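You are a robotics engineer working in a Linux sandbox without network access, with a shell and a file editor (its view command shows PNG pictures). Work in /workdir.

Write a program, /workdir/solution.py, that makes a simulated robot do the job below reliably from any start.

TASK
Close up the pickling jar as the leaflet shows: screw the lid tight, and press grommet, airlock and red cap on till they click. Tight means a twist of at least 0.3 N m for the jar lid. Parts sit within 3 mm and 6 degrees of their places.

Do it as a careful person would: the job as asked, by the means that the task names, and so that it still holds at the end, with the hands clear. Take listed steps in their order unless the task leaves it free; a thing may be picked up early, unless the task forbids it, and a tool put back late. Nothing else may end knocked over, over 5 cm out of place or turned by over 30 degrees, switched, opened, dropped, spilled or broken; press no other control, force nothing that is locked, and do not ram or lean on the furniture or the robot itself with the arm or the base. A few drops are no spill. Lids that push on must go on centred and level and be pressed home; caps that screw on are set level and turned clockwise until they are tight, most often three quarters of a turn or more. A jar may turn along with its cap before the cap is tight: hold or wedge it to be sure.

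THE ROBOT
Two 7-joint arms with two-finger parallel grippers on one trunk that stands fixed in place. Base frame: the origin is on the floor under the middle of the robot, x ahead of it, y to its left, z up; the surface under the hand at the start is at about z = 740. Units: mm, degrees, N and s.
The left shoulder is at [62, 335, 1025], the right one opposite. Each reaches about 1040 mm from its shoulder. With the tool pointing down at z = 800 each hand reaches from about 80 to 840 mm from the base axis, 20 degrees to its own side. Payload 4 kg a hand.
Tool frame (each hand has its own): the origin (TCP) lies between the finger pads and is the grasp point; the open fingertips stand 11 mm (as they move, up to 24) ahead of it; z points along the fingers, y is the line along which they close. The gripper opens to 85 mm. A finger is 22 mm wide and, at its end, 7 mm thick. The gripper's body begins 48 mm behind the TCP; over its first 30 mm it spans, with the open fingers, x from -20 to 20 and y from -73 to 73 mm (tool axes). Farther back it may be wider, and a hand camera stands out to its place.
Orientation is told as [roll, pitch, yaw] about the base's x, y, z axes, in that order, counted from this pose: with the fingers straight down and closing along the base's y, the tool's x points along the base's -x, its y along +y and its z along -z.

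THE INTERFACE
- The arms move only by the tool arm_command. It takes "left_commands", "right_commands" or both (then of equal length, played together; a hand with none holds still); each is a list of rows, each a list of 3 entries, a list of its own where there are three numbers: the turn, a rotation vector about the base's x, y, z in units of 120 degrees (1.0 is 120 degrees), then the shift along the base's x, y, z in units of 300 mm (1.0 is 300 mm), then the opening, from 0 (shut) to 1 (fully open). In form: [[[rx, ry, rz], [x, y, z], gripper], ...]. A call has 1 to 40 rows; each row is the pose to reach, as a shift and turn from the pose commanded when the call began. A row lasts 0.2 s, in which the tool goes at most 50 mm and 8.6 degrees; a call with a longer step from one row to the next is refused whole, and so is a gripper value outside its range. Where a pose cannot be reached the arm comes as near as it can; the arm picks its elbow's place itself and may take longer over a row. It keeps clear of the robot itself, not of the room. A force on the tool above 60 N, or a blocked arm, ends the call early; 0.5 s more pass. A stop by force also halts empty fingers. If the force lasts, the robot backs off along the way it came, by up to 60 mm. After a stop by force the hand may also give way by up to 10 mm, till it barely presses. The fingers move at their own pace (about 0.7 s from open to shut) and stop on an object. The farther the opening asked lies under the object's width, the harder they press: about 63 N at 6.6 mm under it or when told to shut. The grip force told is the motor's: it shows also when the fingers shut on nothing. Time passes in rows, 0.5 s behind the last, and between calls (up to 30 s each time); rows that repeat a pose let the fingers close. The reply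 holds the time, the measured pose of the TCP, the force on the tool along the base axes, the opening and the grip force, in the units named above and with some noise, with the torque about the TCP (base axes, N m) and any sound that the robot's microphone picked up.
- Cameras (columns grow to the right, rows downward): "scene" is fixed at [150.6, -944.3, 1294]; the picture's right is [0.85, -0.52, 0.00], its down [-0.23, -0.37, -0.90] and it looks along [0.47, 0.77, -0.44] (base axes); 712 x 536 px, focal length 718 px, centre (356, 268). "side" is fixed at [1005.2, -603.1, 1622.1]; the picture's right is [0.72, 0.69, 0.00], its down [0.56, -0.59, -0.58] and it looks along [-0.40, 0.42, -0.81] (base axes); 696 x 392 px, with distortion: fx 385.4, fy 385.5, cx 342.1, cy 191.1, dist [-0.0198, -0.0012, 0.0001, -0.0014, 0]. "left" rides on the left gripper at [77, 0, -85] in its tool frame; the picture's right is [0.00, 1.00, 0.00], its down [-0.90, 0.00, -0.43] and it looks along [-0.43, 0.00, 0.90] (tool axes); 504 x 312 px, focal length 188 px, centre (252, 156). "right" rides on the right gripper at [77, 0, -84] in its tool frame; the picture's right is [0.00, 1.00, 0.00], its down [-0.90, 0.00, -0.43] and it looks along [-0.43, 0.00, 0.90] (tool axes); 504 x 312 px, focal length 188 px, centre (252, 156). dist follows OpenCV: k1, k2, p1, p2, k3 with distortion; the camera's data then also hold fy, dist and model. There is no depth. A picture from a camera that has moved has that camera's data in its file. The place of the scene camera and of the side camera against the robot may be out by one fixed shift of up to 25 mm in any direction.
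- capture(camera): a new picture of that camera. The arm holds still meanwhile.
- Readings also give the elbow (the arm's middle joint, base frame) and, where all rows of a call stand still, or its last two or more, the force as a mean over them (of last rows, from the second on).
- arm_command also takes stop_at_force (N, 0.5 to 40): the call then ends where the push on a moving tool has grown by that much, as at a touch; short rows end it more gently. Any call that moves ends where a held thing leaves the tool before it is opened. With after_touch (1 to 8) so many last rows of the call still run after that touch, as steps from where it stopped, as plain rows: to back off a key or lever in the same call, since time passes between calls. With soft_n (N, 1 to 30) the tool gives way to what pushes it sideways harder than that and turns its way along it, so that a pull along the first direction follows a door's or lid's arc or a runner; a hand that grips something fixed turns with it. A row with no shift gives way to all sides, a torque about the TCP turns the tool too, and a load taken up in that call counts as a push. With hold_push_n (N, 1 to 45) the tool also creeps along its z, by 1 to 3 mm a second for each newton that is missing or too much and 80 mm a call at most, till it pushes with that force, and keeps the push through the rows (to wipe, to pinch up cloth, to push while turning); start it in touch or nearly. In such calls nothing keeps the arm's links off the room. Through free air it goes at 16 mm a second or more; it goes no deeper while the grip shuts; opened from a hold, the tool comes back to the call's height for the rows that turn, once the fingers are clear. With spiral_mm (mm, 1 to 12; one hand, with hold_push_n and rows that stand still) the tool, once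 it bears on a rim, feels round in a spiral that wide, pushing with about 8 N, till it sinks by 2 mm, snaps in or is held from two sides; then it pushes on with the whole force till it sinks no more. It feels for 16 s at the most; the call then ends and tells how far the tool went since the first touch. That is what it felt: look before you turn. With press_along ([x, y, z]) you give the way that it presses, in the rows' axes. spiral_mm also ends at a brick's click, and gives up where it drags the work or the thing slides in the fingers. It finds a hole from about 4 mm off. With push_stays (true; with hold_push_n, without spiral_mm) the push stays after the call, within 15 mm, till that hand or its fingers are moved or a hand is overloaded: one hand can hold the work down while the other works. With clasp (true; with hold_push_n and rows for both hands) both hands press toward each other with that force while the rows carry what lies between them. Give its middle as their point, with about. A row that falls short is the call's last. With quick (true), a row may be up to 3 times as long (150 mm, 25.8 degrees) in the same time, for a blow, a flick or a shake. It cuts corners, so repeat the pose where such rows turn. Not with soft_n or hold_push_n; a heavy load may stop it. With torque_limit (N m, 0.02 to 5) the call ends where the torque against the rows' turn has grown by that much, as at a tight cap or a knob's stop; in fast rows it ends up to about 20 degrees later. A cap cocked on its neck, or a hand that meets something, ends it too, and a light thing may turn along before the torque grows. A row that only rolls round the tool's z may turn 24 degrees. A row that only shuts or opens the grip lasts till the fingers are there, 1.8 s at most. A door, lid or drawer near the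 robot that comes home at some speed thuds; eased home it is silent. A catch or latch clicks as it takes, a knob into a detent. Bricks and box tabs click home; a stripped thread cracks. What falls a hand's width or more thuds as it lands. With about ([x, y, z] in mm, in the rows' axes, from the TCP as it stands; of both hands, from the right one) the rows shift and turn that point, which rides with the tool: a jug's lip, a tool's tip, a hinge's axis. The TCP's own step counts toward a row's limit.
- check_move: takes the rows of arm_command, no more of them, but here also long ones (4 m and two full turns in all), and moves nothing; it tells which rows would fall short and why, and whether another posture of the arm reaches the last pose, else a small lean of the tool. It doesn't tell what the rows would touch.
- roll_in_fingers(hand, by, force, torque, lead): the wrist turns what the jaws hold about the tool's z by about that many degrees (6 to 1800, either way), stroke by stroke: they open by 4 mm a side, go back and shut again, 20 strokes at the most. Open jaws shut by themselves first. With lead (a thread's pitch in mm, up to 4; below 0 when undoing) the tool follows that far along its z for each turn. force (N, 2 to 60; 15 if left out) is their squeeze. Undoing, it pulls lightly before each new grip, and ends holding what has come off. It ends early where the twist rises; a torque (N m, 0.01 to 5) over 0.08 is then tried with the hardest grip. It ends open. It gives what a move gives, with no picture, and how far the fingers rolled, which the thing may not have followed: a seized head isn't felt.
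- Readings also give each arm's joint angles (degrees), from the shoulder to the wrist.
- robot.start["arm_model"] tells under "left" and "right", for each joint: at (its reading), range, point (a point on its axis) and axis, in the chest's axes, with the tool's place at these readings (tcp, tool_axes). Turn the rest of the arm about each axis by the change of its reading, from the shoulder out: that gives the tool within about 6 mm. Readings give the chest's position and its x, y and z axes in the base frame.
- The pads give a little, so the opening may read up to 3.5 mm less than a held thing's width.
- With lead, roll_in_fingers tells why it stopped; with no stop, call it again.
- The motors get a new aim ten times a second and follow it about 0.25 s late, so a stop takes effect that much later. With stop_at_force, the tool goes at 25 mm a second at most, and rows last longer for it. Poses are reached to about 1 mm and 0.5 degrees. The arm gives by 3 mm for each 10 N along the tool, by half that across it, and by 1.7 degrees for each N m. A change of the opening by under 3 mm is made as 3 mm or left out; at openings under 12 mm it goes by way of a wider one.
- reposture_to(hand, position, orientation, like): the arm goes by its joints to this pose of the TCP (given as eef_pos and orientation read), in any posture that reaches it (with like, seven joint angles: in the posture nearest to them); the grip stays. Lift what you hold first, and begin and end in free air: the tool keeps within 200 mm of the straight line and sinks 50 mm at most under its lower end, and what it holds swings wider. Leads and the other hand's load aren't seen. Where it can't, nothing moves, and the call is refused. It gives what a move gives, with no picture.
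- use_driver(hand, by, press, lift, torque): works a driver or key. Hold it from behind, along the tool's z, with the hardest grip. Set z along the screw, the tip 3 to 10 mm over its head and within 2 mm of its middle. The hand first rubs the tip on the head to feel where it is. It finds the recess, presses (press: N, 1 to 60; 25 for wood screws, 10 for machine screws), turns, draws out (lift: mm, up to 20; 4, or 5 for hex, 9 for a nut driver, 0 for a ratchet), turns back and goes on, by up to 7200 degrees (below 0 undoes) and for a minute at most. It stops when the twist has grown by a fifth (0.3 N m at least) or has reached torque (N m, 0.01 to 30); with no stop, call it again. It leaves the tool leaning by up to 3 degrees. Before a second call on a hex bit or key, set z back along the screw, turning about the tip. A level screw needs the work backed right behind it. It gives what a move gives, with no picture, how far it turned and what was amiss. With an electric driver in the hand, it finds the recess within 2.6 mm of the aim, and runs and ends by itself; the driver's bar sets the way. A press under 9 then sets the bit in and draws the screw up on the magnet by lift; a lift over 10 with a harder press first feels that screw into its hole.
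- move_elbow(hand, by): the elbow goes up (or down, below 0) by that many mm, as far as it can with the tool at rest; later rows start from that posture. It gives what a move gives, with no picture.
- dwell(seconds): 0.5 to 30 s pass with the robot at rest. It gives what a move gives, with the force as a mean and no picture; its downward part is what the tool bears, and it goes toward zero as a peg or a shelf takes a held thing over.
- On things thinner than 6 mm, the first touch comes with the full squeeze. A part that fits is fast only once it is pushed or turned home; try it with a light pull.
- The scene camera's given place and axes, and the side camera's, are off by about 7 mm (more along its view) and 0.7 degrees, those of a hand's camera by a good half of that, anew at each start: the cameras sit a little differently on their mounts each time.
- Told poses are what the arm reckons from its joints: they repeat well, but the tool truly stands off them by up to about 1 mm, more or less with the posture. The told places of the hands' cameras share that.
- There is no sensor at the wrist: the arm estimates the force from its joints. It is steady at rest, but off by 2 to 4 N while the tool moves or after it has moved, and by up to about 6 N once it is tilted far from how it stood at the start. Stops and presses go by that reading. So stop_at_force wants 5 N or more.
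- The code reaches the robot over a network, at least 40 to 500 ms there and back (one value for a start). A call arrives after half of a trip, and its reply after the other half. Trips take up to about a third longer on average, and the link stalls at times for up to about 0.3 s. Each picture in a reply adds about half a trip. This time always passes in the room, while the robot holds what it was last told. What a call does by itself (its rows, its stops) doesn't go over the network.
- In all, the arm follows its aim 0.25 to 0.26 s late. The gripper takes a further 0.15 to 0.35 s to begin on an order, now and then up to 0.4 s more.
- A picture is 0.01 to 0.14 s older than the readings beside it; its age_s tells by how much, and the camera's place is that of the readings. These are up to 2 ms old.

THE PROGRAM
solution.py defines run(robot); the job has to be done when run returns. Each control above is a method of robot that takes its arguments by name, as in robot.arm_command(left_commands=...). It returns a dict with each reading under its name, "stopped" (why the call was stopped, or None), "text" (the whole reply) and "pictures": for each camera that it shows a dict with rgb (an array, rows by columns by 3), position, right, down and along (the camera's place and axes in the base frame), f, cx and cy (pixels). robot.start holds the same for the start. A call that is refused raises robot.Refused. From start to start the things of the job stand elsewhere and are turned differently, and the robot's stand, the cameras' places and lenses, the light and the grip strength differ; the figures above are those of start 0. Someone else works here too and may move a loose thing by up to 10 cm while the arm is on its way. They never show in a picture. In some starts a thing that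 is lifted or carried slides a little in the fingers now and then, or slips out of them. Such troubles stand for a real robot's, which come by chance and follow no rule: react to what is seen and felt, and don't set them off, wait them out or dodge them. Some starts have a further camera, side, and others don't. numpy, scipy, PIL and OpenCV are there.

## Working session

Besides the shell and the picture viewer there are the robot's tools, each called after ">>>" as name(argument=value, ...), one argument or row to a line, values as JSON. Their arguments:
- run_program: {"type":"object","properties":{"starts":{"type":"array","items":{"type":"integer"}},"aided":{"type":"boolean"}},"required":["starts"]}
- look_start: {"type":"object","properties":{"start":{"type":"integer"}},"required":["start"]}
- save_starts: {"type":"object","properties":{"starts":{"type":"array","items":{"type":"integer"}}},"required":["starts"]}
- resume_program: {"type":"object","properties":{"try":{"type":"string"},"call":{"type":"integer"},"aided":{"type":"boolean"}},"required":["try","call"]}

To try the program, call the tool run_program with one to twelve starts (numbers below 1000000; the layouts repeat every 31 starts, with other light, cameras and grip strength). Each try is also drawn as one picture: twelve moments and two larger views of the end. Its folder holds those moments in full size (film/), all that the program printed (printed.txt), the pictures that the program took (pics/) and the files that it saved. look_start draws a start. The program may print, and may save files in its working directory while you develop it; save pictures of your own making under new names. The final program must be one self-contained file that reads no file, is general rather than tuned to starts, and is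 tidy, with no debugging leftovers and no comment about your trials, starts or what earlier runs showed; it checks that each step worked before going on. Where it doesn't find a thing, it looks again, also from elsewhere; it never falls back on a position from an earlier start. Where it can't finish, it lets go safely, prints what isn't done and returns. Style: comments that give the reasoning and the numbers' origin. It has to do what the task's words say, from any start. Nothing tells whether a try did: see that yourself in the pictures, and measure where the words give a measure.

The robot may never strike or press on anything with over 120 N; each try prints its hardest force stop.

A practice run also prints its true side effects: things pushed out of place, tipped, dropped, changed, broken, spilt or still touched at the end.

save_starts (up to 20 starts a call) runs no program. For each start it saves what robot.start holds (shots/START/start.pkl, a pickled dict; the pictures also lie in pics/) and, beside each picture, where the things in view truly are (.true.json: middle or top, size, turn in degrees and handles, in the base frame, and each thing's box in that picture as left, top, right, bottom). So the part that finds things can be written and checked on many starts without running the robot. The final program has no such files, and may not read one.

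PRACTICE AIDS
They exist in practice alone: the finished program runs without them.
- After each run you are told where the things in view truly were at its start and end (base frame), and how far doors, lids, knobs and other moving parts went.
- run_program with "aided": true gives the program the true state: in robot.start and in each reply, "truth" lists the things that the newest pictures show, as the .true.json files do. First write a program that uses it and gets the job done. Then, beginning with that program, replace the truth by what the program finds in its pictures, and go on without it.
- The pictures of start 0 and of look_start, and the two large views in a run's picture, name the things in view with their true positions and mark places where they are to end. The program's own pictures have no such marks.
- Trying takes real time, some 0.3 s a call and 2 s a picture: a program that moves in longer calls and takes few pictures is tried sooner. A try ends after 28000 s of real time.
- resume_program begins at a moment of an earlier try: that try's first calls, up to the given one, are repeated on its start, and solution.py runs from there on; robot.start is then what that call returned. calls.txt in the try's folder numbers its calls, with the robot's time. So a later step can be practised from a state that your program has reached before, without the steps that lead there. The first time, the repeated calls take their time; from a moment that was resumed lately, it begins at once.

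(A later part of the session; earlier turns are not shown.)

```bash
cd /workdir && for r in 030_start469673 030_start599809 022_start780479 021_start498904; do echo "=== $r L$(( ${r#*start} % 31 ))"; grep -n -A34 -B3 'hand_over' runs/$r/dbg.txt | head -42 | cut -c1-170; done
```

```text
=== 030_start469673 L23
146-319s #141   . r 8 [636.6,-547.1,773.8] [0.0,9.9,165.0] F [0.6,-0.4,-0.4] Tz 0.21 w 29.5 0.1 q [-46,62,-50,79,56,53,-31] 
147-320s #142   . r 1 [636.6,-547.0,774.3] [0.0,9.9,165.0] F [0.6,-0.5,-0.1] Tz 0.19 w 12.7 5.0 q [-46,62,-50,79,56,53,-31] 
148-320s #142 take True w 12.7 f 5.0 [-2.6,0.0,26.8]
149:320s #142 -- hand_over
150-327s #143   . r 31 [589.7,-27.0,994.9] [-177.0,84.9,92.8] F [1.1,4.4,-0.9] Tz 0.29 w 12.7 5.0 q [-32,114,-112,87,38,45,68] 
151-333s #144   . l 22 [590.0,74.8,1029.6] [-0.1,40.1,90.1] F [-0.4,1.0,-0.9] Tz -0.01 w 85.3 0.1 q [19,35,23,76,-54,79,106] 
152-333s #146 refit 2 grommet [589.9,-0.6,995.1] tilt 98.9 sup 0.70 tool [-2.1,-0.0,26.4] 166.1
153-333s #147 grasp left cost 5.6 slant 30 lean 98 twist 65 open 37 w 23
154-342s #148   . l 29 [557.3,68.7,985.2] [97.6,-4.3,-150.4] F [0.0,-1.5,-0.9] Tz 0.12 w 36.8 0.0 q [-1,56,-0,125,-119,98,87] 
155-343s #149   . l 2 [563.6,59.1,985.2] [97.6,-4.3,-150.4] F [-1.4,0.8,-1.4] Tz 0.24 w 36.8 0.0 q [0,56,-1,124,-121,97,86] 
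156-345s #150   . l 8 [582.1,25.3,991.2] [97.6,-4.8,-150.4] F [-2.1,0.9,-1.6] Tz 0.09 w 36.8 0.1 q [4,56,-3,120,-126,93,83] 
157-347s #151   . l 1 [582.1,25.7,991.7] [97.9,-4.8,-150.5] F [-0.8,-0.1,-1.7] Tz 0.08 w 20.9 5.7 q [4,56,-3,120,-126,93,83] 
158-347s #151 take True w 20.9 f 5.7 [-6.4,-0.0,26.9]
159-348s #152   . r 1 [589.7,-27.1,994.9] [-177.4,84.9,92.5] F [0.6,3.5,-0.3] Tz 0.18 w 23.7 0.1 q [-32,114,-112,87,38,45,68] 
160-350s #153   . r 5 [589.6,-81.7,990.3] [-177.3,84.9,92.5] F [-0.8,5.2,2.0] Tz 0.05 w 23.7 0.1 q [-37,115,-113,86,37,52,69] 
161-357s #154   . r 29 [390.3,-435.6,979.4] [-0.3,15.3,-180.0] F [0.4,2.0,-1.4] Tz 0.15 w 23.7 0.1 q [-95,28,-97,120,35,52,-18] 
162-362s #155   . r 0 [390.2,-435.5,980.6] [0.3,-0.2,179.9] F [0.3,-0.5,-1.4] Tz 0.25 w 23.7 0.1 q [-27,10,-11,108,3,62,15] 
163-362s #155 -- untwist right
164-367s #156   . l 24 [659.0,-166.3,936.0] [0.0,29.9,139.8] F [-0.2,0.3,0.1] Tz -0.16 w 20.0 2.7 q [56,54,41,58,-45,50,24] 
165-374s #157   . r 24 [645.8,-293.4,848.9] [-0.6,85.1,-120.1] F [-0.4,3.7,0.2] Tz -0.07 w 84.8 0.0 q [-59,88,-56,91,-42,40,140] 
166-374s #159 line_up lid rim [699.5,-199.6,853.7] true None side [0.0,0.0,0.0] sup 0.83 0.05
167-374s #159 refit 2 grommet [664.3,-170.5,907.3] tilt 1.0 sup 0.68 tool [-8.3,-0.0,28.3] 30.9
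168-378s #160   . l 7 [693.8,-195.1,922.6] [0.2,30.9,140.0] F [0.1,0.5,0.0] Tz -0.22 w 22.8 15.5 q [52,61,41,45,-45,54,19] 
169-378s #162 line_up lid rim [699.5,-199.7,854.4] true None side [0.0,0.0,0.0] sup 0.83 0.02
170-378s #162 refit 2 grommet [699.5,-200.0,893.9] tilt 1.0 sup 0.73 tool [-8.3,-0.0,28.5] 29.9
171-380s #163   . l 2 [694.6,-194.4,918.1] [0.1,29.9,140.3] F [-1.3,-0.5,-0.1] Tz 0.07 w 22.8 15.3 q [52,62,41,43,-44,56,18] 
172-382s #164   . l 2 [693.7,-195.9,919.7] [0.1,30.0,140.3] F [-1.0,1.0,-0.6] Tz -0.07 w 22.8 16.3 q [52,62,41,43,-44,56,18] 
173-384s #165   . l 7 [694.2,-195.3,905.1] [-0.2,29.8,139.6] F [-0.8,-0.2,4.1] Tz -0.04 w 22.8 16.0 q [52,62,40,44,-45,54,19] 
174-384s #165 set_in grommet gap 0.3 F [-0.8,-0.2,4.1]
175-385s #166   . l 1 [694.4,-194.3,903.0] [-0.2,29.8,139.6] F [0.4,1.0,0.2] Tz -0.14 w 35.1 0.0 q [52,62,40,44,-45,54,19] 
176-387s #167   . l 5 [680.0,-182.9,954.7] [-0.2,29.8,139.6] F [0.2,-0.4,-1.9] Tz -0.08 w 35.1 0.1 q [54,57,43,46,-45,58,20] 
177-387s #169 line_up lid rim [699.2,-199.6,854.1] true None side [0.0,0.0,0.0] sup 0.67 0.02
178-387s #169 inspect True grommet [699.3,-199.6,875.1] tilt 0.4 sup 0.75 off [0.1,0.0,-0.4]
179-387s #169 -- press_on
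180-394s #170   . l 23 [389.9,435.6,979.6] [-0.1,15.0,179.9] F [-0.5,-1.2,0.5] Tz 0.01 w 35.1 0.1 q [57,-4,78,123,-2,44,23] 
181-399s #171   . l 0 [390.2,435.9,980.1] [-0.3,0.1,179.9] F [-1.0,0.6,0.7] Tz 0.03 w 35.1 0.1 q [-27,10,-10,109,2,61,15] 
182-399s #171 -- untwist left
183-405s #172   . r 22 [699.2,-199.7,932.4] [0.0,0.2,-167.9] F [-0.7,0.3,-1.7] Tz 0.23 w 0.0 29.0 q [15,54,12,43,-10,84,5] 
=== 030_start599809 L21
148-307s #143   . r 8 [722.9,-209.4,775.0] [0.1,10.0,-164.6] F [0.0,0.2,-1.9] Tz 0.05 w 30.4 0.0 q [-10,68,-50,64,54,59,-24] 
149-308s #144   . r 1 [723.2,-209.6,775.6] [0.1,10.0,-164.6] F [0.7,-0.3,-0.8] Tz 0.08 w 13.7 4.2 q [-10,68,-50,64,54,59,-24] 
150-308s #144 take True w 13.7 f 4.2 [-2.4,0.0,26.8]
151:308s #144 -- hand_over
152-315s #145   . r 29 [589.9,-27.0,995.6] [-177.8,84.7,92.1] F [-0.9,-0.3,-2.9] Tz -0.17 w 13.7 3.6 q [-32,113,-110,87,35,44,70] 
153-320s #146   . l 22 [589.9,75.1,1030.6] [0.3,39.8,90.2] F [-0.1,2.1,-0.9] Tz 0.21 w 85.3 0.0 q [7,34,3,75,-44,72,99] 
154-320s #148 refit 2 grommet [590.1,0.7,995.7] tilt 100.5 sup 0.52 tool [-2.4,0.0,27.7] 164.3
155-320s #149 grasp left cost 5.2 slant 20 lean 100 twist 54 open 37 w 23
156-328s #150   . l 28 [568.6,73.1,982.7] [100.0,-3.6,-160.4] F [0.0,1.6,-1.8] Tz 0.52 w 37.2 0.0 q [-15,61,-16,113,-102,85,82] 
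157-329s #151   . l 2 [571.9,63.7,984.1] [100.0,-3.5,-160.4] F [-0.2,-0.5,-0.7] Tz 0.53 w 37.2 0.1 q [-14,61,-16,112,-103,85,82] 
158-332s #152   . l 8 [585.8,26.5,990.6] [99.6,-3.8,-160.5] F [0.0,0.1,-1.2] Tz 0.49 w 37.2 0.1 q [-10,60,-18,110,-108,81,81] 
159-333s #153   . l 1 [585.8,26.8,991.1] [99.6,-3.8,-160.4] F [-0.1,0.6,-0.5] Tz 0.53 w 20.4 4.9 q [-10,60,-18,110,-108,81,81] 
160-333s #153 take True w 20.4 f 4.9 [-5.0,-0.0,26.4]
161-334s #154   . r 1 [590.1,-27.3,995.5] [-178.0,84.8,91.9] F [-2.1,-1.3,-2.5] Tz -0.34 w 24.4 0.0 q [-32,113,-110,87,35,44,70] 
162-336s #155   . r 5 [590.0,-82.2,991.0] [-177.8,84.8,92.1] F [-0.2,-1.1,-1.8] Tz 0.06 w 24.4 0.1 q [-38,114,-112,86,35,51,71] 
163-343s #156   . r 29 [389.5,-434.8,979.8] [-0.4,14.8,-179.8] F [1.2,0.1,0.6] Tz -0.09 w 24.4 0.2 q [-95,27,-95,120,33,52,-16] 
164-347s #157   . r 0 [390.2,-435.5,979.7] [0.2,-0.3,-179.9] F [2.1,-0.5,-1.1] Tz 0.09 w 24.4 0.0 q [-28,10,-12,108,3,62,15] 
165-347s #157 -- untwist right
166-353s #158   . l 23 [657.1,-72.4,936.3] [-0.3,20.2,145.4] F [-1.2,0.7,-1.1] Tz 0.16 w 19.5 2.2 q [46,49,28,58,-27,58,15] 
167-359s #159   . r 24 [645.0,-193.8,850.3] [-0.4,85.1,-120.6] F [1.3,1.5,-1.0] Tz 0.09 w 84.8 0.0 q [-55,97,-68,100,-42,20,145] 
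168-359s #161 line_up lid rim [698.7,-100.0,855.4] true None side [0.0,0.0,0.0] sup 0.77 0.10
169-359s #161 refit 2 grommet [660.7,-74.7,908.6] tilt 0.7 sup 0.61 tool [-5.6,-0.0,27.6] 20.8
170-362s #162   . l 7 [695.2,-98.5,923.2] [0.2,20.6,145.5] F [0.1,2.9,-0.7] Tz -0.27 w 22.1 14.2 q [43,57,28,44,-28,63,12] 
171-362s #164 line_up lid rim [698.9,-100.1,855.8] true None side [0.0,0.0,0.0] sup 0.73 0.05
172-362s #164 refit 2 grommet [698.8,-101.1,895.4] tilt 0.8 sup 0.61 tool [-5.6,-0.0,27.6] 21.3
173-364s #165   . l 2 [694.6,-97.5,919.4] [-0.2,21.3,145.7] F [0.1,4.4,-1.1] Tz -0.1 w 22.1 14.2 q [44,56,28,47,-27,60,12] 
174-366s #166   . l 2 [695.5,-96.7,919.2] [0.3,21.3,145.9] F [-0.4,3.2,-0.4] Tz -0.1 w 22.1 14.3 q [43,56,28,47,-28,61,13] 
175-368s #167   . l 7 [695.2,-97.5,905.6] [-0.3,21.6,145.7] F [1.7,0.1,2.3] Tz 0.14 w 22.1 14.4 q [44,56,27,49,-28,58,13] 
176-368s #167 set_in grommet gap 0.6 F [1.7,0.1,2.3]
177-369s #168   . l 1 [693.9,-97.7,903.5] [-0.3,21.6,145.7] F [0.0,1.7,-0.4] Tz -0.1 w 34.4 0.0 q [44,56,27,49,-28,57,13] 
178-371s #169   . l 5 [683.2,-89.6,957.0] [-0.3,21.6,145.7] F [0.9,0.5,-2.8] Tz -0.19 w 34.4 0.1 q [44,52,29,48,-27,63,13] 
179-371s #171 line_up lid rim [698.9,-100.2,856.8] true None side [0.0,0.0,0.0] sup 0.62 0.04
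180-371s #171 inspect True grommet [699.3,-100.5,876.8] tilt 0.5 sup 0.68 off [0.4,-0.2,-1.5]
181-371s #171 -- press_on
182-376s #172   . l 21 [389.6,434.7,979.8] [0.2,14.9,179.7] F [0.3,2.3,-1.6] Tz -0.19 w 34.4 0.0 q [28,-1,52,123,-8,45,29] 
183-382s #173   . r 23 [389.6,-436.1,980.5] [0.0,14.9,179.9] F [0.8,0.4,-0.2] Tz -0.08 w 84.8 0.1 q [-42,1,-19,121,-8,45,28] 
184-387s #174   . r 17 [698.9,-99.8,934.0] [0.1,0.0,-159.6] F [-0.7,1.3,-0.7] Tz 0.0 w 0.0 28.7 q [15,61,-21,28,19,92,-5] 
185-393s #175   . l 23 [645.4,-6.5,852.5] [0.2,85.1,120.1] F [1.7,-1.0,-2.4] Tz 0.18 w 85.3 0.1 q [18,68,13,104,-133,88,166] 
=== 022_start780479 L23
151-296s #146   . r 8 [636.9,-544.4,774.5] [6.3,9.6,166.0] F [-1.4,2.4,2.7] Tz -0.03 w 29.6 0.0 q [-44,66,-57,80,69,62,-40] 
152-298s #147   . r 1 [637.0,-544.4,775.0] [6.2,9.6,166.0] F [-1.5,2.1,2.6] Tz -0.01 w 11.8 5.1 q [-44,66,-57,80,69,62,-40] 
153-298s #147 take True w 11.8 f 5.1 [-2.2,-0.0,27.0]
154:298s #147 -- hand_over
155-305s #148   . r 32 [590.0,-27.2,996.1] [-178.0,85.1,91.7] F [-0.8,0.5,-0.9] Tz 0.1 w 11.8 5.4 q [-30,116,-116,87,44,47,64] 
156-310s #149   . l 22 [589.9,74.9,1031.8] [0.2,40.1,90.0] F [-0.8,-1.4,-0.5] Tz -0.01 w 85.1 0.1 q [17,35,20,76,-53,78,105] 
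157-310s #151 refit 2 grommet [590.2,-0.8,996.8] tilt 99.9 sup 0.40 tool [-1.6,-0.0,26.5] 165.2
158-310s #152 grasp left cost 5.6 slant 30 lean 99 twist 66 open 37 w 23
159-318s #153   . l 30 [558.6,67.8,985.0] [98.7,-4.5,-150.5] F [0.2,-0.3,-0.5] Tz 0.26 w 36.6 0.0 q [-1,57,-1,124,-119,99,87] 
160-319s #154   . l 2 [563.6,59.8,986.2] [98.7,-5.4,-151.0] F [-0.8,0.5,-1.2] Tz 0.18 w 36.6 0.1 q [-1,57,-2,123,-120,98,86] 
161-322s #155   . l 9 [582.9,25.3,991.6] [98.7,-4.9,-150.6] F [1.1,0.3,-2.1] Tz 0.06 w 36.6 0.0 q [3,56,-4,120,-125,94,84] 
162-323s #156   . l 1 [583.2,25.5,991.8] [98.8,-5.0,-150.6] F [0.8,1.4,-0.6] Tz 0.16 w 20.7 6.0 q [3,56,-4,120,-126,94,84] 
163-323s #156 take True w 20.7 f 6.0 [-7.2,0.0,26.7]
164-324s #157   . r 1 [589.9,-27.6,995.9] [-178.4,85.2,91.4] F [-2.6,0.1,0.2] Tz -0.3 w 24.1 0.1 q [-31,116,-116,87,44,47,64] 
165-326s #158   . r 5 [589.8,-82.0,991.5] [-178.0,85.1,91.7] F [-3.2,1.7,0.4] Tz -0.47 w 24.1 0.1 q [-37,116,-115,86,40,52,67] 
166-332s #159   . r 29 [389.7,-434.8,980.1] [-0.1,15.3,-179.7] F [0.5,2.2,0.4] Tz -0.26 w 24.1 0.2 q [-94,30,-99,120,38,54,-22] 
167-337s #160   . r 0 [390.2,-435.3,980.2] [-0.1,0.0,-179.9] F [-1.1,2.0,-0.8] Tz -0.15 w 24.1 0.1 q [-28,10,-12,108,2,62,16] 
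168-337s #160 -- untwist right
169-342s #161   . l 24 [658.4,-166.6,937.1] [-0.1,30.0,139.9] F [-1.2,-0.3,-1.8] Tz 0.15 w 19.6 2.1 q [56,54,40,58,-44,50,24] 
170-349s #162   . r 24 [644.6,-294.4,850.3] [0.3,84.9,-119.7] F [-2.8,1.8,0.0] Tz -0.25 w 84.7 0.1 q [-60,88,-56,92,-42,39,141] 
171-349s #164 line_up lid rim [698.3,-200.6,855.1] true None side [0.0,0.0,0.0] sup 0.85 0.01
172-349s #164 refit 2 grommet [663.1,-170.5,909.6] tilt 1.8 sup 0.64 tool [-8.4,-0.0,26.9] 28.2
173-352s #165   . l 7 [694.8,-197.5,923.2] [-0.2,28.2,139.9] F [-1.6,0.8,-0.1] Tz 0.11 w 22.9 15.1 q [50,63,41,37,-43,60,15] 
174-352s #167 line_up lid rim [698.5,-200.7,854.9] true None side [0.0,0.0,0.0] sup 0.81 0.01
175-352s #167 refit 2 grommet [698.7,-200.7,895.8] tilt 1.4 sup 0.73 tool [-8.5,-0.0,26.5] 29.6
176-354s #168   . l 2 [693.4,-197.2,917.7] [-0.2,29.6,139.9] F [-0.4,-0.7,-0.3] Tz 0.15 w 22.9 15.4 q [52,62,41,42,-43,56,17] 
177-355s #169   . l 2 [694.4,-196.6,917.6] [-0.2,29.6,139.9] F [-1.2,-0.4,-0.2] Tz 0.05 w 22.9 15.3 q [52,62,41,42,-43,56,17] 
178-357s #170   . l 7 [694.8,-197.4,905.3] [0.1,29.7,139.7] F [-0.5,0.0,2.6] Tz 0.23 w 22.9 14.9 q [51,62,40,43,-44,54,18] 
179-357s #170 set_in grommet gap 1.6 F [-0.5,0.0,2.6]
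180-358s #171   . l 1 [694.1,-197.4,901.8] [0.1,29.7,139.7] F [-1.2,0.0,0.0] Tz 0.14 w 34.0 0.0 q [52,62,40,43,-44,54,18] 
181-360s #172   . l 5 [679.8,-185.2,954.1] [0.1,29.7,139.7] F [-1.0,-0.4,-0.3] Tz -0.04 w 34.0 0.1 q [53,57,42,45,-43,58,19] 
182-360s #174 line_up lid rim [698.5,-200.4,854.9] true None side [0.0,0.0,0.0] sup 0.65 0.00
183-360s #174 inspect True grommet [698.9,-200.8,876.7] tilt 1.3 sup 0.72 off [0.3,-0.4,0.3]
184-360s #174 -- press_on
185-366s #175   . l 23 [390.0,435.3,980.1] [0.0,14.9,179.9] F [-0.9,-0.1,-0.6] Tz 0.03 w 34.0 0.0 q [54,-4,75,123,-3,44,24] 
186-371s #176   . l 0 [390.2,435.4,980.0] [-0.2,0.0,-180.0] F [-0.2,-0.1,-1.7] Tz -0.05 w 34.0 0.0 q [-27,10,-11,109,2,62,15] 
187-371s #176 -- untwist left
188-377s #177   . r 22 [698.9,-200.2,934.4] [0.1,0.1,-168.2] F [0.1,1.0,-0.2] Tz 0.02 w 0.0 33.1 q [15,54,12,42,-10,85,5] 
=== 021_start498904 L21
181-340s #179   . r 8 [723.8,-212.0,774.1] [-0.1,9.7,-135.0] F [-1.5,0.6,-0.4] Tz 0.19 w 30.0 0.1 q [-13,71,-57,60,54,64,10] 
182-341s #180   . r 1 [724.0,-212.0,774.6] [0.0,9.8,-135.0] F [-0.8,0.5,0.1] Tz 0.15 w 13.2 4.2 q [-13,71,-57,60,54,64,10] 
183-341s #180 take True w 13.2 f 4.2 [-2.1,-0.0,26.6]
184:341s #180 -- hand_over
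185-346s #181   . r 25 [590.1,-26.8,995.5] [-176.9,85.0,92.8] F [-0.9,-1.3,-2.3] Tz -0.07 w 13.2 3.7 q [-33,111,-108,87,33,43,72] 
186-352s #182   . l 23 [590.1,75.2,1030.8] [0.2,40.0,89.9] F [1.2,0.1,0.9] Tz -0.07 w 85.3 0.1 q [-14,40,-38,74,-17,63,82] 
187-352s #184 refit 2 grommet [590.1,0.3,996.2] tilt 100.4 sup 0.58 tool [-1.6,0.0,27.2] 164.6
188-352s #185 grasp left cost 5.2 slant 20 lean 100 twist 54 open 37 w 23
189-359s #186   . l 28 [568.3,72.2,983.2] [100.0,-3.5,-160.9] F [3.2,-0.9,4.3] Tz -0.22 w 36.8 0.1 q [-42,83,-61,111,-83,40,84] 
190-360s #187   . l 2 [572.2,63.3,985.1] [99.5,-3.6,-160.3] F [3.8,-1.2,2.4] Tz -0.23 w 36.8 0.0 q [-41,83,-62,111,-86,38,86] 
191-362s #188   . l 8 [585.2,26.3,990.9] [100.0,-3.5,-160.4] F [4.0,-0.1,3.6] Tz -0.39 w 36.8 0.1 q [-36,84,-63,109,-91,37,90] 
192-363s #189   . l 1 [585.4,26.7,991.0] [100.1,-3.5,-160.4] F [3.9,0.6,4.1] Tz -0.34 w 20.4 4.9 q [-36,84,-63,109,-91,37,90] 
193-363s #189 take True w 20.4 f 4.9 [-4.7,0.0,26.9]
194-364s #190   . r 1 [590.0,-27.0,995.4] [-176.6,85.0,93.1] F [-1.1,-0.8,-2.0] Tz -0.12 w 23.9 0.0 q [-33,111,-108,87,33,43,72] 
195-366s #191   . r 5 [589.3,-81.0,990.5] [-176.1,85.0,93.9] F [-0.4,-1.1,-2.2] Tz 0.0 w 23.9 0.0 q [-38,112,-109,86,31,50,73] 
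196-372s #192   . r 29 [449.7,-385.2,979.7] [0.2,24.9,-179.8] F [0.2,0.2,-3.3] Tz 0.11 w 23.9 0.0 q [-84,16,-84,123,27,32,-16] 
197-376s #193   . r 0 [449.7,-385.7,979.5] [-0.1,0.2,179.7] F [-0.3,0.9,-0.6] Tz -0.14 w 23.9 0.2 q [-20,16,-15,101,5,63,3] 
198-376s #193 -- untwist right
199-381s #194   . l 23 [658.2,-73.3,936.9] [0.0,19.9,145.7] F [1.0,-0.6,0.0] Tz 0.07 w 19.6 2.2 q [11,63,-70,55,-113,-73,151] 
200-388s #195   . r 24 [646.3,-193.7,851.3] [4.6,84.9,-115.5] F [-0.4,-1.9,-2.3] Tz 0.28 w 85.3 0.2 q [-57,102,-74,100,-14,16,121] 
201-388s #197 line_up lid rim [699.7,-100.0,854.0] true None side [-0.3,0.3,0.3] sup 0.66 0.49
202-388s #197 refit 2 grommet [662.2,-75.9,907.7] tilt 3.6 sup 0.66 tool [-5.5,-0.0,29.2] 23.5
203-390s #198   . l 7 [694.1,-95.5,923.4] [-0.1,23.6,145.7] F [0.7,-1.0,0.6] Tz -0.01 w 22.0 19.5 q [14,66,-69,50,-111,-69,153] 
204-390s #200 line_up lid rim [699.8,-99.9,854.1] true None side [-0.3,0.4,0.5] sup 0.65 0.50
205-390s #200 refit 2 grommet [699.6,-99.2,894.7] tilt 1.5 sup 0.70 tool [-5.4,-0.0,29.0] 25.1
206-392s #201   . l 2 [693.8,-96.5,918.2] [0.0,25.1,145.7] F [0.1,-0.4,0.2] Tz -0.01 w 22.0 19.0 q [13,66,-69,53,-110,-66,151] 
207-393s #202   . l 2 [693.3,-95.5,918.6] [0.0,25.1,145.7] F [0.5,-1.1,-0.3] Tz 0.0 w 22.0 19.1 q [13,66,-69,53,-110,-66,151] 
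208-395s #203   . l 7 [694.0,-95.3,906.3] [0.0,25.1,145.7] F [0.7,0.7,2.1] Tz -0.04 w 22.0 19.7 q [12,67,-68,54,-109,-65,150] {'stopped': 'stopped in row 7 (left hand): t
209-396s #204   . l 2 [694.0,-95.6,906.1] [-0.1,25.4,145.8] F [0.9,1.4,6.0] Tz -0.02 w 22.0 20.2 q [12,67,-68,54,-109,-65,150] 
210-396s #204 set_in grommet gap 2.0 F [0.9,1.4,6.0]
211-397s #205   . l 1 [693.9,-95.5,906.1] [0.0,25.3,145.8] F [0.7,0.9,1.3] Tz -0.03 w 34.4 0.2 q [12,67,-68,55,-109,-65,150] 
212-399s #206   . l 5 [680.4,-86.7,955.0] [0.0,25.4,145.8] F [-0.1,-0.1,0.4] Tz 0.11 w 34.4 0.1 q [11,62,-70,55,-111,-69,150] 
213-399s #208 line_up lid rim [700.1,-100.1,853.9] true None side [0.1,0.1,0.3] sup 0.47 0.40
214-399s #208 inspect True grommet [700.0,-99.7,876.0] tilt 1.0 sup 0.74 off [-0.1,0.3,0.6]
215-399s #208 -- press_on
216-404s #209   . l 19 [449.4,385.2,979.6] [0.1,24.8,179.7] F [0.7,-0.2,-0.5] Tz 0.23 w 34.4 0.0 q [-79,38,-101,123,-121,-53,131] 
217-412s #210   . l 0 [449.5,385.3,979.9] [-0.1,0.0,-179.9] F [0.2,-0.1,-0.2] Tz -0.14 w 34.4 0.1 q [-19,16,-14,101,4,64,4] 
218-412s #210 -- untwist left
```

```bash
cd /workdir; for r in runs/030_*; do echo "== $r"; awk '/===== grommet/{p=1} /===== airlock/{p=0} p' $r/dbg.txt | awk '/take True/{q=1} /set_in/{q=0} q' | grep -o 'take True.*\|^[0-9]*s #[0-9]*   \. [lr] .* w [0-9.]* [0-9.]*' | sed 's/ \[.* w / w /; s/^[0-9]*s #[0-9]*   \. //' | tr '\n' '|' | cut -c1-420; echo; done
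```

```text
== runs/030_start156748
take True w 19.5 f 2.3 [-2.6,-0.0,26.0]|r 14 w 19.5 2.6|l 23 w 85.2 0.0|r 7 w 22.8 20.4|r 2 w 22.8 20.0|r 2 w 22.8 20.4|r 7 w 22.8 19.3|r 2 w 22.8 20.1|

== runs/030_start203116
take True w 19.7 f 2.3 [-2.9,0.0,25.4]|r 13 w 19.7 2.2|l 23 w 84.7 0.1|r 7 w 22.3 12.1|r 2 w 22.3 14.3|r 2 w 22.3 14.1|r 7 w 22.3 14.4|r 4 w 22.0 13.4|

== runs/030_start458392
take True w 18.9 f 4.8 [-2.8,-0.0,26.0]|r 13 w 18.9 4.3|l 23 w 85.2 0.2|r 7 w 22.8 14.6|r 2 w 22.8 14.9|r 2 w 22.8 15.1|r 6 w 22.8 18.8|

== runs/030_start469673
take True w 12.7 f 5.0 [-2.6,0.0,26.8]|r 31 w 12.7 5.0|l 22 w 85.3 0.1|l 29 w 36.8 0.0|l 2 w 36.8 0.0|l 8 w 36.8 0.1|l 1 w 20.9 5.7|take True w 20.9 f 5.7 [-6.4,-0.0,26.9]|r 1 w 23.7 0.1|r 5 w 23.7 0.1|r 29 w 23.7 0.1|r 0 w 23.7 0.1|l 24 w 20.0 2.7|r 24 w 84.8 0.0|l 7 w 22.8 15.5|l 2 w 22.8 15.3|l 2 w 22.8 16.3|l 7 w 22.8 16.0|

== runs/030_start476531

== runs/030_start502594
take True w 20.0 f 3.0 [-2.1,-0.0,26.3]|r 14 w 20.0 2.7|l 23 w 85.2 0.1|r 7 w 22.8 20.4|r 2 w 22.8 20.3|r 2 w 22.8 20.5|r 7 w 22.8 20.4|

== runs/030_start594308
take True w 19.6 f 2.7 [-2.1,-0.0,25.6]|r 16 w 19.6 3.0|l 23 w 85.3 0.0|r 7 w 22.8 22.3|r 2 w 22.8 22.4|r 2 w 22.8 22.5|r 7 w 22.8 23.1|r 2 w 22.8 22.8|

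== runs/030_start599809
take True w 13.7 f 4.2 [-2.4,0.0,26.8]|r 29 w 13.7 3.6|l 22 w 85.3 0.0|l 28 w 37.2 0.0|l 2 w 37.2 0.1|l 8 w 37.2 0.1|l 1 w 20.4 4.9|take True w 20.4 f 4.9 [-5.0,-0.0,26.4]|r 1 w 24.4 0.0|r 5 w 24.4 0.1|r 29 w 24.4 0.2|r 0 w 24.4 0.0|l 23 w 19.5 2.2|r 24 w 84.8 0.0|l 7 w 22.1 14.2|l 2 w 22.1 14.2|l 2 w 22.1 14.3|l 7 w 22.1 14.4|

== runs/030_start719113
take True w 18.4 f 4.5 [-2.2,-0.0,26.2]|r 12 w 18.0 4.1|l 23 w 85.3 0.0|r 7 w 22.8 18.8|r 2 w 22.8 18.5|r 2 w 22.8 18.3|r 6 w 22.8 17.7|r 2 w 22.8 18.5|

== runs/030_start746638
take True w 19.2 f 2.8 [-2.7,0.0,26.1]|r 15 w 19.2 2.8|l 23 w 84.8 0.1|r 7 w 22.0 13.6|r 2 w 22.4 14.0|r 2 w 22.4 13.9|r 7 w 22.0 19.3|

== runs/030_start880101
take True w 18.1 f 4.8 [-2.5,-0.0,25.8]|r 13 w 18.1 4.7|l 23 w 84.7 0.0|r 7 w 22.9 23.6|r 2 w 22.9 24.3|r 2 w 22.9 24.5|r 7 w 22.9 24.1|r 2 w 22.9 24.4|

== runs/030_start901085
take True w 19.6 f 1.3 [-2.3,0.0,25.5]|r 12 w 19.6 1.6|l 23 w 85.1 0.0|r 7 w 21.6 9.4|r 2 w 22.0 9.4|r 2 w 22.0 10.0|r 7 w 22.0 9.1|r 2 w 22.0 19.0|
```

```bash
cd /workdir && cat src/eye.py
```

```text
"""Close up the pickling jar in the leaflet's order: weight, gasket, lid, grommet, airlock, float cup, red cap.

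Everything is found with the two hand cameras, by laying the outlines of stacked cylinders on the edges in their
pictures. One hand brings a part over the jar while the other watches from the side. The lid counts as done when
the twist is felt, a push fit when its click is heard. Units are mm, degrees and N, in the base frame.
"""
from collections import Counter, namedtuple
from contextlib import suppress
from functools import lru_cache
from itertools import cycle, product

import cv2
import numpy as np
from scipy import ndimage
from scipy.spatial.transform import Rotation


# ------------------------------------------------------------------ geometry

UP = np.array([0.0, 0.0, 1.0])


def norm(v):
    return float(np.linalg.norm(v))


def unit(v):
    return np.asarray(v, float) / max(norm(v), 1e-9)


def turn(vector):
    return Rotation.from_rotvec(np.asarray(vector, float), degrees=True).as_matrix()


def turn_between(first, second):
    return Rotation.from_matrix(second @ first.T).as_rotvec(degrees=True)


def angle(a, b):
    return float(np.degrees(np.arccos(np.clip(unit(a) @ unit(b), -1, 1))))


def heading(v):
    return float(np.degrees(np.arctan2(v[1], v[0])))


def toward(azimuth):
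    return turn(azimuth * UP)[:, 0]


def across(axis):
    """Two directions at right angles to an axis and to each other."""
    first = unit(np.cross(axis, [1, 0, 0] if abs(axis[0]) < 0.8 else [0, 1, 0]))
    return first, np.cross(axis, first)


def circle(axis, count):
    phi = np.linspace(0, 2 * np.pi, count, endpoint=False)
    return np.c_[np.cos(phi), np.sin(phi)] @ np.array(across(axis))


def outside(excess):
    """Distance from a box, negative within, given by how much a point exceeds it along each axis."""
    return np.linalg.norm(np.maximum(excess, 0), axis=-1) + np.minimum(excess.max(-1), 0)


# ------------------------------------------------------------------ the hand and its camera

FULL_OPENING = 85.0
# The camera on paper, in the tool frame; the rows are the picture's right, its down, and the line of sight.
CAMERA_PLACE = np.array([77.0, 0.0, -84.6])
CAMERA_AXES = np.array([[0, 1, 0], [-0.9026, 0, -0.4305], [-0.4305, 0, 0.9026]])


def tip_ahead(width):
    """The fingers swing on 57 mm links, so their tips stand from 11 mm (open) to 24 mm (shut) ahead of the TCP."""
    return -32.85 + np.sqrt(57.15 ** 2 - (width / 2 - 5.9) ** 2)


def hand_pieces(width):
    """The hand as convex blocks in its tool frame, each a ring of four corners at either side in x.

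    Pads and palm are as the interface gives them; links, wrist and camera are boxed in from the pictures.
    """
    y, z = width / 2, tip_ahead(width)
    finger = [(-11, 11, [(y, z), (y + 7.5, z), (y + 7.5, z - 38), (y, z - 38)]),
              (-8, 8, [(y + 6, z - 2), (y + 14, z - 14), (y + 20, z - 42), (y + 4, z - 42)]),
              (-20, 20, [(y + 1, z - 42), (y + 13, z - 35), (26, -84), (6, -76)]),
              (-14, 14, [(y + 10, z - 38), (y + 31, z - 48), (y / 2 + 52, -92), (25, -92)])]
    boxes = [(-12, 12, 20, -48, -75), (-30, 30, 34, -72, -100), (-38, 38, 38, -100, -150), (-46, 46, 46, -150, -340),
             (40, 100, 23, -72, -125), (40, 78, 46, -150, -190), (-60, -30, 20, -85, -140)]
    blocks = finger + [(a, b, [(-u, v) for u, v in ring]) for a, b, ring in finger]
    blocks += [(a, b, [(-half, front), (half, front), (half, rear), (-half, rear)])
               for a, b, half, front, rear in boxes]
    return np.array([[[(x, *corner) for corner in ring] for x in (a, b)] for a, b, ring in blocks], float)


# ------------------------------------------------------------------ pictures

# A pixel's tone is its red against blue, magenta against green, and brightness, as logarithms and less those of
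# the table's wood in the same picture, which takes out exposure and colour cast.
TONE = np.array([[0.5, 0, -0.5], [0.5, -1, 0.5], [1 / 3, 1 / 3, 1 / 3]], np.float32)
# Mean and spread of each thing's tone, as measured on it in the hand cameras' pictures.
COLOURS = {
    'wood': ((0.0, 0.0, 0.0), (0.10, 0.035, 0.35)),
    'other': ((-0.2, 0.0, 0.0), (0.5, 0.35, 1.0)),
    'pickles': ((-0.12, -0.13, -0.35), (0.10, 0.06, 0.35)),
    'neck': ((-0.29, -0.10, 0.05), (0.09, 0.045, 0.35)),
    'weight': ((-0.40, -0.15, 0.15), (0.07, 0.05, 0.3)),
    'gasket': ((0.42, 0.15, -0.2), (0.14, 0.09, 0.3)),
    'lid': ((-0.29, 0.04, 0.55), (0.055, 0.035, 0.25)),
    'grommet': ((-0.3, 0.06, -1.3), (0.10, 0.06, 0.45)),
    'airlock': ((-0.36, 0.02, 0.35), (0.12, 0.035, 0.35)),
    'cup': ((0.62, -0.65, -0.1), (0.25, 0.22, 0.35)),
    'cap': ((0.35, 0.62, -0.35), (0.22, 0.2, 0.4)),
}


def density(tone, colour, clipped):
    """How likely a tone is on a thing: Student's law, whose long tails allow for glints and shadows.

    The light is warm, so red is the channel that clips. There it may truly be up to 40 % higher.
    """
    mean, spread = np.float32(COLOURS[colour])
    off, redder = (tone - mean) / spread, TONE[:, 0] / spread
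    off[clipped] += np.outer(np.clip(-off[clipped] @ redder / (redder @ redder), 0, np.log(1.4)), redder)
    return (1 + (off ** 2).sum(-1) / 8) ** -5.5 / np.prod(spread)


class View:
    """A hand camera's picture, with the camera's pose and with what stands in its way."""

    def __init__(self, picture, hands, mount=np.zeros(6), table=740.0):
        """hands: place, axes and opening of the hand that carries the camera, then of the other."""
        self.rgb = picture['rgb'].astype(np.float32)
        self.f, self.centre = picture['f'], np.array([picture['cx'], picture['cy']]) - 0.5
        self.hands, self.tool = hands, hands[0][:2]
        self.mount(mount)
        # The middle of the table top is mostly bare, so its median tone is the wood's.
        x, y = np.meshgrid(np.arange(520, 810, 6.0), np.arange(-600, 320, 6.0))
        uv, depth = self.project(np.c_[x.ravel(), y.ravel(), np.full(x.size, table)])
        seen = self.shows(uv, depth)
        tone = np.log(self.rgb + 10) @ TONE.T
        wood = self.sample(tone, uv[seen]) if seen.sum() > 30 else tone.reshape(-1, 3)
        self.tone = tone - np.median(wood, axis=0)
        self.maps, self.hiding = {}, []

    def mount(self, mount):
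        """Place the camera with this shift and twist on its mount, and mask both hands in the picture."""
        place, axes = self.tool
        self.place = place + axes @ (CAMERA_PLACE + mount[:3])
        self.axes = CAMERA_AXES @ (axes @ turn(mount[3:])).T
        self.masked = np.zeros(self.rgb.shape[:2], np.uint8)
        for place, axes, width in self.hands:
            for piece in hand_pieces(width):
                uv, depth = self.project(place + piece.reshape(-1, 3) @ axes.T)
                if depth.min() > 8:
                    cv2.fillConvexPoly(self.masked, cv2.convexHull(np.round(uv).astype(np.int32)), 1)
        self.masked = cv2.dilate(self.masked, np.ones((3, 3), np.uint8))

    def project(self, points):
        local = (points - self.place) @ self.axes.T
        depth = local[..., 2]
        return local[..., :2] * (self.f / np.maximum(depth, 1.0))[..., None] + self.centre, depth

    def shows(self, uv, depth):
        rows, columns = self.masked.shape
        inside = (depth > 20) & np.all((uv > 1) & (uv < [columns - 2, rows - 2]), axis=-1)
        u, v = np.moveaxis(np.where(inside[..., None], np.round(uv), 0).astype(int), -1, 0)
        return inside & (self.masked[v, u] == 0)

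    @staticmethod
    def sample(image, uv):
        grid = (uv if uv.ndim == 3 else uv[:, None]).astype(np.float32)
        values = cv2.remap(image, grid, None, cv2.INTER_LINEAR, borderMode=cv2.BORDER_REPLICATE)
        return values if uv.ndim == 3 else values[:, 0]

    def likeness(self, colour):
        """For each pixel, the chance that it shows this thing rather than what usually surrounds it."""
        if colour not in self.maps:
            odds = {'other': 1, 'wood': 2, **({'pickles': 1} if colour == 'neck' else {}), colour: 1}
            chances = {name: odds[name] * density(self.tone, name, self.rgb[..., 0] > 250) for name in odds}
            self.maps[colour] = np.float32(chances[colour] / sum(chances.values()))
        return self.maps[colour]


def seek_edges(view, inside, uv, normal, reach):
    """For each outline point, the offset of the likeliest edge along its normal (px), and its merit (0 to 1).

    A good edge is steep, with the thing's colour 2 px inside it and not 2 px outside. Shadows and wood grain
    change brightness alone, so that counts for less than hue.
    """
    steps = np.arange(-reach - 3, reach + 3.1, 0.5)
    probes = uv[:, None] + steps[None, :, None] * normal[:, None]
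    colour = view.sample(view.rgb, probes) @ TONE.T * np.float32([1, 1, 0.6])
    slope = 2 * np.linalg.norm(ndimage.gaussian_filter1d(colour, 1.3, axis=1, order=1), axis=2)
    like = ndimage.uniform_filter1d(view.sample(inside, probes), 4, axis=1)
    mid = slice(6, -6)
    peak = (slope[:, mid] >= slope[:, 5:-7]) & (slope[:, mid] > slope[:, 7:-5])
    merit = peak * slope[:, mid] / (slope[:, mid] + 3) * like[:, 2:-10] * (1 - 0.8 * like[:, 11:-1])
    best = np.argmax(merit * np.exp(-0.5 * (steps[mid] / (0.8 * reach)) ** 2), axis=1)
    rows = np.arange(len(uv))
    left, top, right = (slope[rows, best + k] for k in (5, 6, 7))
    vertex = np.clip(0.25 * (left - right) / np.minimum(left - 2 * top + right, -1e-6), -0.25, 0.25)
    return steps[mid][best] + vertex, merit[rows, best]


def settle(rows, offset, merit, spread, back, reach):
    """The least-squares step that lays an outline on its edges, and the offsets that remain.

    Stray edges are heeded less in each round. A spring pulls each unknown back, the softer the wider its spread.
    """
    stiff = 1 / np.square(spread)
    step = np.zeros(len(stiff))
    for scale in reach * np.array([2, 1, 0.5, 0.35]):
        weight = merit / (1 + ((offset - rows @ step) / scale) ** 2) ** 2
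        step = np.linalg.solve(rows.T * weight @ rows + np.diag(stiff), rows.T * weight @ offset + stiff * back)
    return step, offset - rows @ step


# Straight edges of one open finger and its links that show against the table: their ends in the tool frame.
FINGER_EDGES = np.array([
    [(7.0, 42.62, 11.0), (-7.0, 42.62, 11.0)],
    [(-10.95, 42.66, 5.0), (-10.95, 42.66, -22.0)],
    [(9.75, 48.3, 9.3), (9.95, 43.9, 8.8)],
    [(10.7, 13.25, -48.55), (10.55, 8.75, -48.5)],
    [(17.2, 29.1, -49.35), (17.15, 22.65, -56.85)]])


def calibrate(views):
    """Shift and twist of a camera on its mount, from its own open fingers, and the share of edges that agree.

    The mount is off by about 4 mm and 0.4 degrees, while the fits leave only about a millimetre of play.
    """
    share = np.linspace(0, 1, 8)[:, None]
    edges = [(side, first, last) for side in (1, -1) for first, last in FINGER_EDGES * [1, side, 1]]
    points = np.vstack([first + share * (last - first) for _, first, last in edges])
    ways = np.repeat([side * (first - last) for side, first, last in edges], len(share), axis=0)

    def outline(view):
        place, axes = view.tool
        world = place + points @ axes.T
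        normals = np.cross(ways @ axes.T, world - view.place)
        flat = normals @ view.axes[:2].T
        size = np.linalg.norm(flat, axis=1)[:, None]
        uv, depth = view.project(world)
        return world, uv, flat / size, normals / size * (view.f / depth)[:, None]

    # First the shift, up to three times the usual, that puts the most wood just outside the fingers.
    grid = np.mgrid[-12:12.1:1.5, -12:12.1:1.5, -12:12.1:1.5].reshape(3, -1).T
    contrast = -(grid ** 2).sum(1) / 50
    for view in views:
        view.mount(np.zeros(6))
        world, _, normal, _ = outline(view)
        uv, _ = view.project(world - (grid @ view.tool[1].T)[:, None])
        wood = cv2.GaussianBlur(view.likeness('wood'), (0, 0), 1.0)
        contrast += (view.sample(wood, uv + 2 * normal) - view.sample(wood, uv - 2 * normal)).sum(1)
    mount = np.r_[grid[np.argmax(contrast)], 0, 0, 0]
    spread = np.array([3, 3, 3, 0.25, 0.25, 0.25]) / 0.3       # per axis, against an edge's error of 0.3 px
    for reach in (5, 4, 3, 2, 2):
        found = []
        for view in views:
            view.mount(mount)
            world, uv, normal, gain = outline(view)
            offset, merit = seek_edges(view, 0.8 - 0.6 * view.likeness('wood'), uv, normal, reach)
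            rows = -np.c_[gain @ view.tool[1], np.radians(np.cross(world - view.place, gain) @ view.tool[1])]
            inside = uv[:, 1] < len(view.rgb) - 5
            found.append((rows[inside], offset[inside], merit[inside]))
        step, left = settle(*map(np.concatenate, zip(*found)), spread, -mount, reach)
        mount += step
    return mount, float(np.mean(np.abs(left) < 0.5))


# ------------------------------------------------------------------ round things

# Each thing as cylinders (from, to, radius) along its axis from its middle, the widest first, and the mouths of
# its bores (level, radius). The axis points up in the finished jar. Sizes are measured from the outlines.
SHAPES = {
    'neck': ([(-11.5, 11.5, 29.1)], [(11.5, 25.5)]),
    'weight': ([(-8.5, -3, 24.1), (-3, 11, 7.5)], []),
    'gasket': ([(3, 5, 29.1), (-5, 3, 24)], [(5, 21.1), (-5, 21.1)]),
    'lid': ([(-17, 1.4, 33.4), (1.4, 17, 18.3)], [(17, 8.3)]),
    'grommet': ([(1.2, 8.5, 11.3), (-8.5, 1.2, 7.8)], []),
    'airlock': ([(-15.2, 39.5, 16.2), (-39.5, -15.2, 4.2)], []),
    'cup': ([(-16.4, 16.4, 10.3)], []),
    'cap': ([(-5.5, 5, 19.9)], []),
}
# How far an edge is sought (px) in each round of a fit, from a rough guess.
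WIDE = (8, 8, 6, 4, 3, 2.5, 2.5)


def half_height(name):
    return max(high for _, high, _ in SHAPES[name][0])


class Body:
    """A thing at a pose. Its support, from 0 to 1, tells how much of its outline the last fit found."""

    def __init__(self, name, centre, axis=UP, squash=np.eye(3), support=0.0):
        self.name, self.centre, self.axis = name, np.array(centre, float), unit(axis)
        self.squash, self.support = squash, support
        self.solids, self.mouths = SHAPES[name]

    def reversed(self):
        """The other way round, with its widest cylinder where it was."""
        low, high, _ = self.solids[0]
        return Body(self.name, self.centre + (low + high) * self.axis, -self.axis, self.squash)

    def squared(self):
        """Exactly on end or on its side, if within 6 degrees: that is the fit's error, and most parts lie flat."""
        tilt, axis = min(angle(self.axis, UP), angle(self.axis, -UP)), self.axis
        if not 6 < tilt < 84:
            axis = axis * ([0, 0, 1] if tilt < 45 else [1, 1, 0])
        return Body(self.name, self.centre, axis, self.squash, self.support)

    def heights(self):
        """Levels of the lowest and the highest point."""
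        rise = self.axis[2]
        levels = [self.centre[2] + z * rise + side * radius * np.sqrt(max(1 - rise ** 2, 0))
                  for *ends, radius in self.solids for z in ends for side in (1, -1)]
        return min(levels), max(levels)

    def distance(self, points):
        """How far each point lies outside the body; negative inside."""
        offset = points - self.centre
        z = offset @ self.axis
        out = np.sqrt(np.maximum((offset ** 2).sum(-1) - z ** 2, 0))
        return np.min([outside(np.stack([np.abs(z - (low + high) / 2) - (high - low) / 2, out - radius], -1))
                       for low, high, radius in self.solids], axis=0)

    def skin(self):
        """Points on the body's rims."""
        return np.vstack([self.centre + z * self.axis + radius * circle(self.axis, 12)
                          for *ends, radius in self.solids for z in ends])

    def crossed(self, eye, points, solid, margin, front=False):
        """Which rays from the eye through the points meet one of the cylinders (with front: before the point)."""
        low, high, radius = solid
        start, way = eye - self.centre, points - eye
        z, dz = start @ self.axis, way @ self.axis
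        dz = np.where(np.abs(dz) < 1e-6, 1e-6, dz)
        ends = np.sort([(low - margin - z) / dz, (high + margin - z) / dz], axis=0)
        if front:
            ends[1] = np.minimum(ends[1], 1.0)
        start, way = start - z * self.axis, way - np.outer(dz, self.axis)
        t = np.clip(-(way @ start) / np.maximum((way ** 2).sum(1), 1e-9), ends[0], ends[1])
        return (ends[0] < ends[1]) & (np.linalg.norm(start + t[:, None] * way, axis=1) < radius + margin)

    def outline(self, eye, spacing):
        """Points of the outline as seen from the eye, and the outward normals of their lines of sight."""
        height = (eye - self.centre) @ self.axis
        out = eye - self.centre - height * self.axis
        first = unit(out) if norm(out) > 1e-3 else across(self.axis)[0]
        second = np.cross(self.axis, first)
        points, normals = [], []

        def rim(z, radius):
            phi = np.linspace(0, 2 * np.pi, max(12, int(2 * np.pi * radius / spacing)), endpoint=False)
            radial = np.outer(np.cos(phi), first) + np.outer(np.sin(phi), second)
            ring = self.centre + z * self.axis + radius * radial
            return ring, np.cross(np.cross(self.axis, radial), ring - eye), radial

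        for i, (low, high, radius) in enumerate(self.solids):
            own = []
            for z, sign in ((high, 1), (low, -1)):
                # A rim belongs to the outline where either its end face or its wall faces the eye, but not both.
                ring, normal, radial = rim(z, radius)
                keep = (radial @ out > radius) != (sign * (height - z) > 0)
                outward = np.sign((normal * (radial + sign * self.axis)).sum(1))[:, None]
                own.append((ring[keep], (normal * outward)[keep]))
            if norm(out) > 1.05 * radius:
                cos = radius / norm(out)
                z = np.arange(low + 1, high - 0.5, spacing * norm(eye - self.centre) / norm(out))
                for sin in np.sqrt(1 - cos ** 2) * np.array([1, -1]):
                    radial = cos * first + sin * second
                    own.append((self.centre + np.outer(z, self.axis) + radius * radial, np.tile(radial, (len(z), 1))))
            ring, normal = map(np.vstack, zip(*own))
            keep = np.ones(len(ring), bool)
            for other in self.solids[:i] + self.solids[i + 1:]:
                keep &= ~self.crossed(eye, ring, other, 0.3)
            points.append(ring[keep])
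            normals.append(normal[keep])
        for z, radius in self.mouths:
            if np.sign(z) * (height - z) > 0.3 * norm(out):
                ring, normal, radial = rim(z, radius)
                points.append(ring)
                normals.append(-normal * np.sign((normal * radial).sum(1))[:, None])
        return np.vstack(points), np.vstack(normals)

    def edges(self, view, reach):
        """Visible outline points 2.5 px apart, the px they move per mm, and their edges' offsets and merits."""
        swell = np.linalg.inv(self.squash)
        eye = self.centre + swell @ (view.place - self.centre)
        points, normals = self.outline(eye, 2.5 * norm(self.centre - view.place) / view.f)
        points, normals = self.centre + (points - self.centre) @ self.squash, normals @ swell
        uv, depth = view.project(points)
        keep = view.shows(uv, depth)
        for other in view.hiding:
            for solid in other.solids * (other.name != self.name):
                keep &= ~other.crossed(view.place, points, solid, 2.0, front=True)
        points, normals, uv, depth = points[keep], normals[keep], uv[keep], depth[keep]
        if len(points) < 4:
            return None
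        flat = normals @ view.axes[:2].T
        size = np.maximum(np.linalg.norm(flat, axis=1), 1e-9)[:, None]
        offset, merit = seek_edges(view, view.likeness(self.name), uv, flat / size, reach)
        return points, normals / size * (view.f / depth)[:, None], offset, merit

    def fit(self, views, reaches, loose=(10.0, 20.0)):
        """Move onto the edges, sought within each reach (px) in turn; loose: the mm and degrees it may be off."""
        centre, axis = self.centre, self.axis
        spread = np.repeat([loose[0], np.radians(loose[1])], [3, 2])
        self.support = 0.0
        for reach in reaches:
            found = [edges for edges in (self.edges(view, reach) for view in views) if edges]
            if not found:
                return self
            points, gain, offset, merit = map(np.concatenate, zip(*found))
            tips = np.array(across(self.axis))
            rows = np.c_[gain, np.cross(points - self.centre, gain) @ tips.T]
            back = np.r_[centre - self.centre, tips @ np.cross(self.axis, axis)]
            step, left = settle(rows, offset, merit, spread, back, reach)
            self.centre = self.centre + step[:3]
            self.axis = turn(np.degrees(step[3:] @ tips)) @ self.axis
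        self.support = float(np.mean(merit * np.exp(-0.5 * (left / 0.7) ** 2)))
        return self
```

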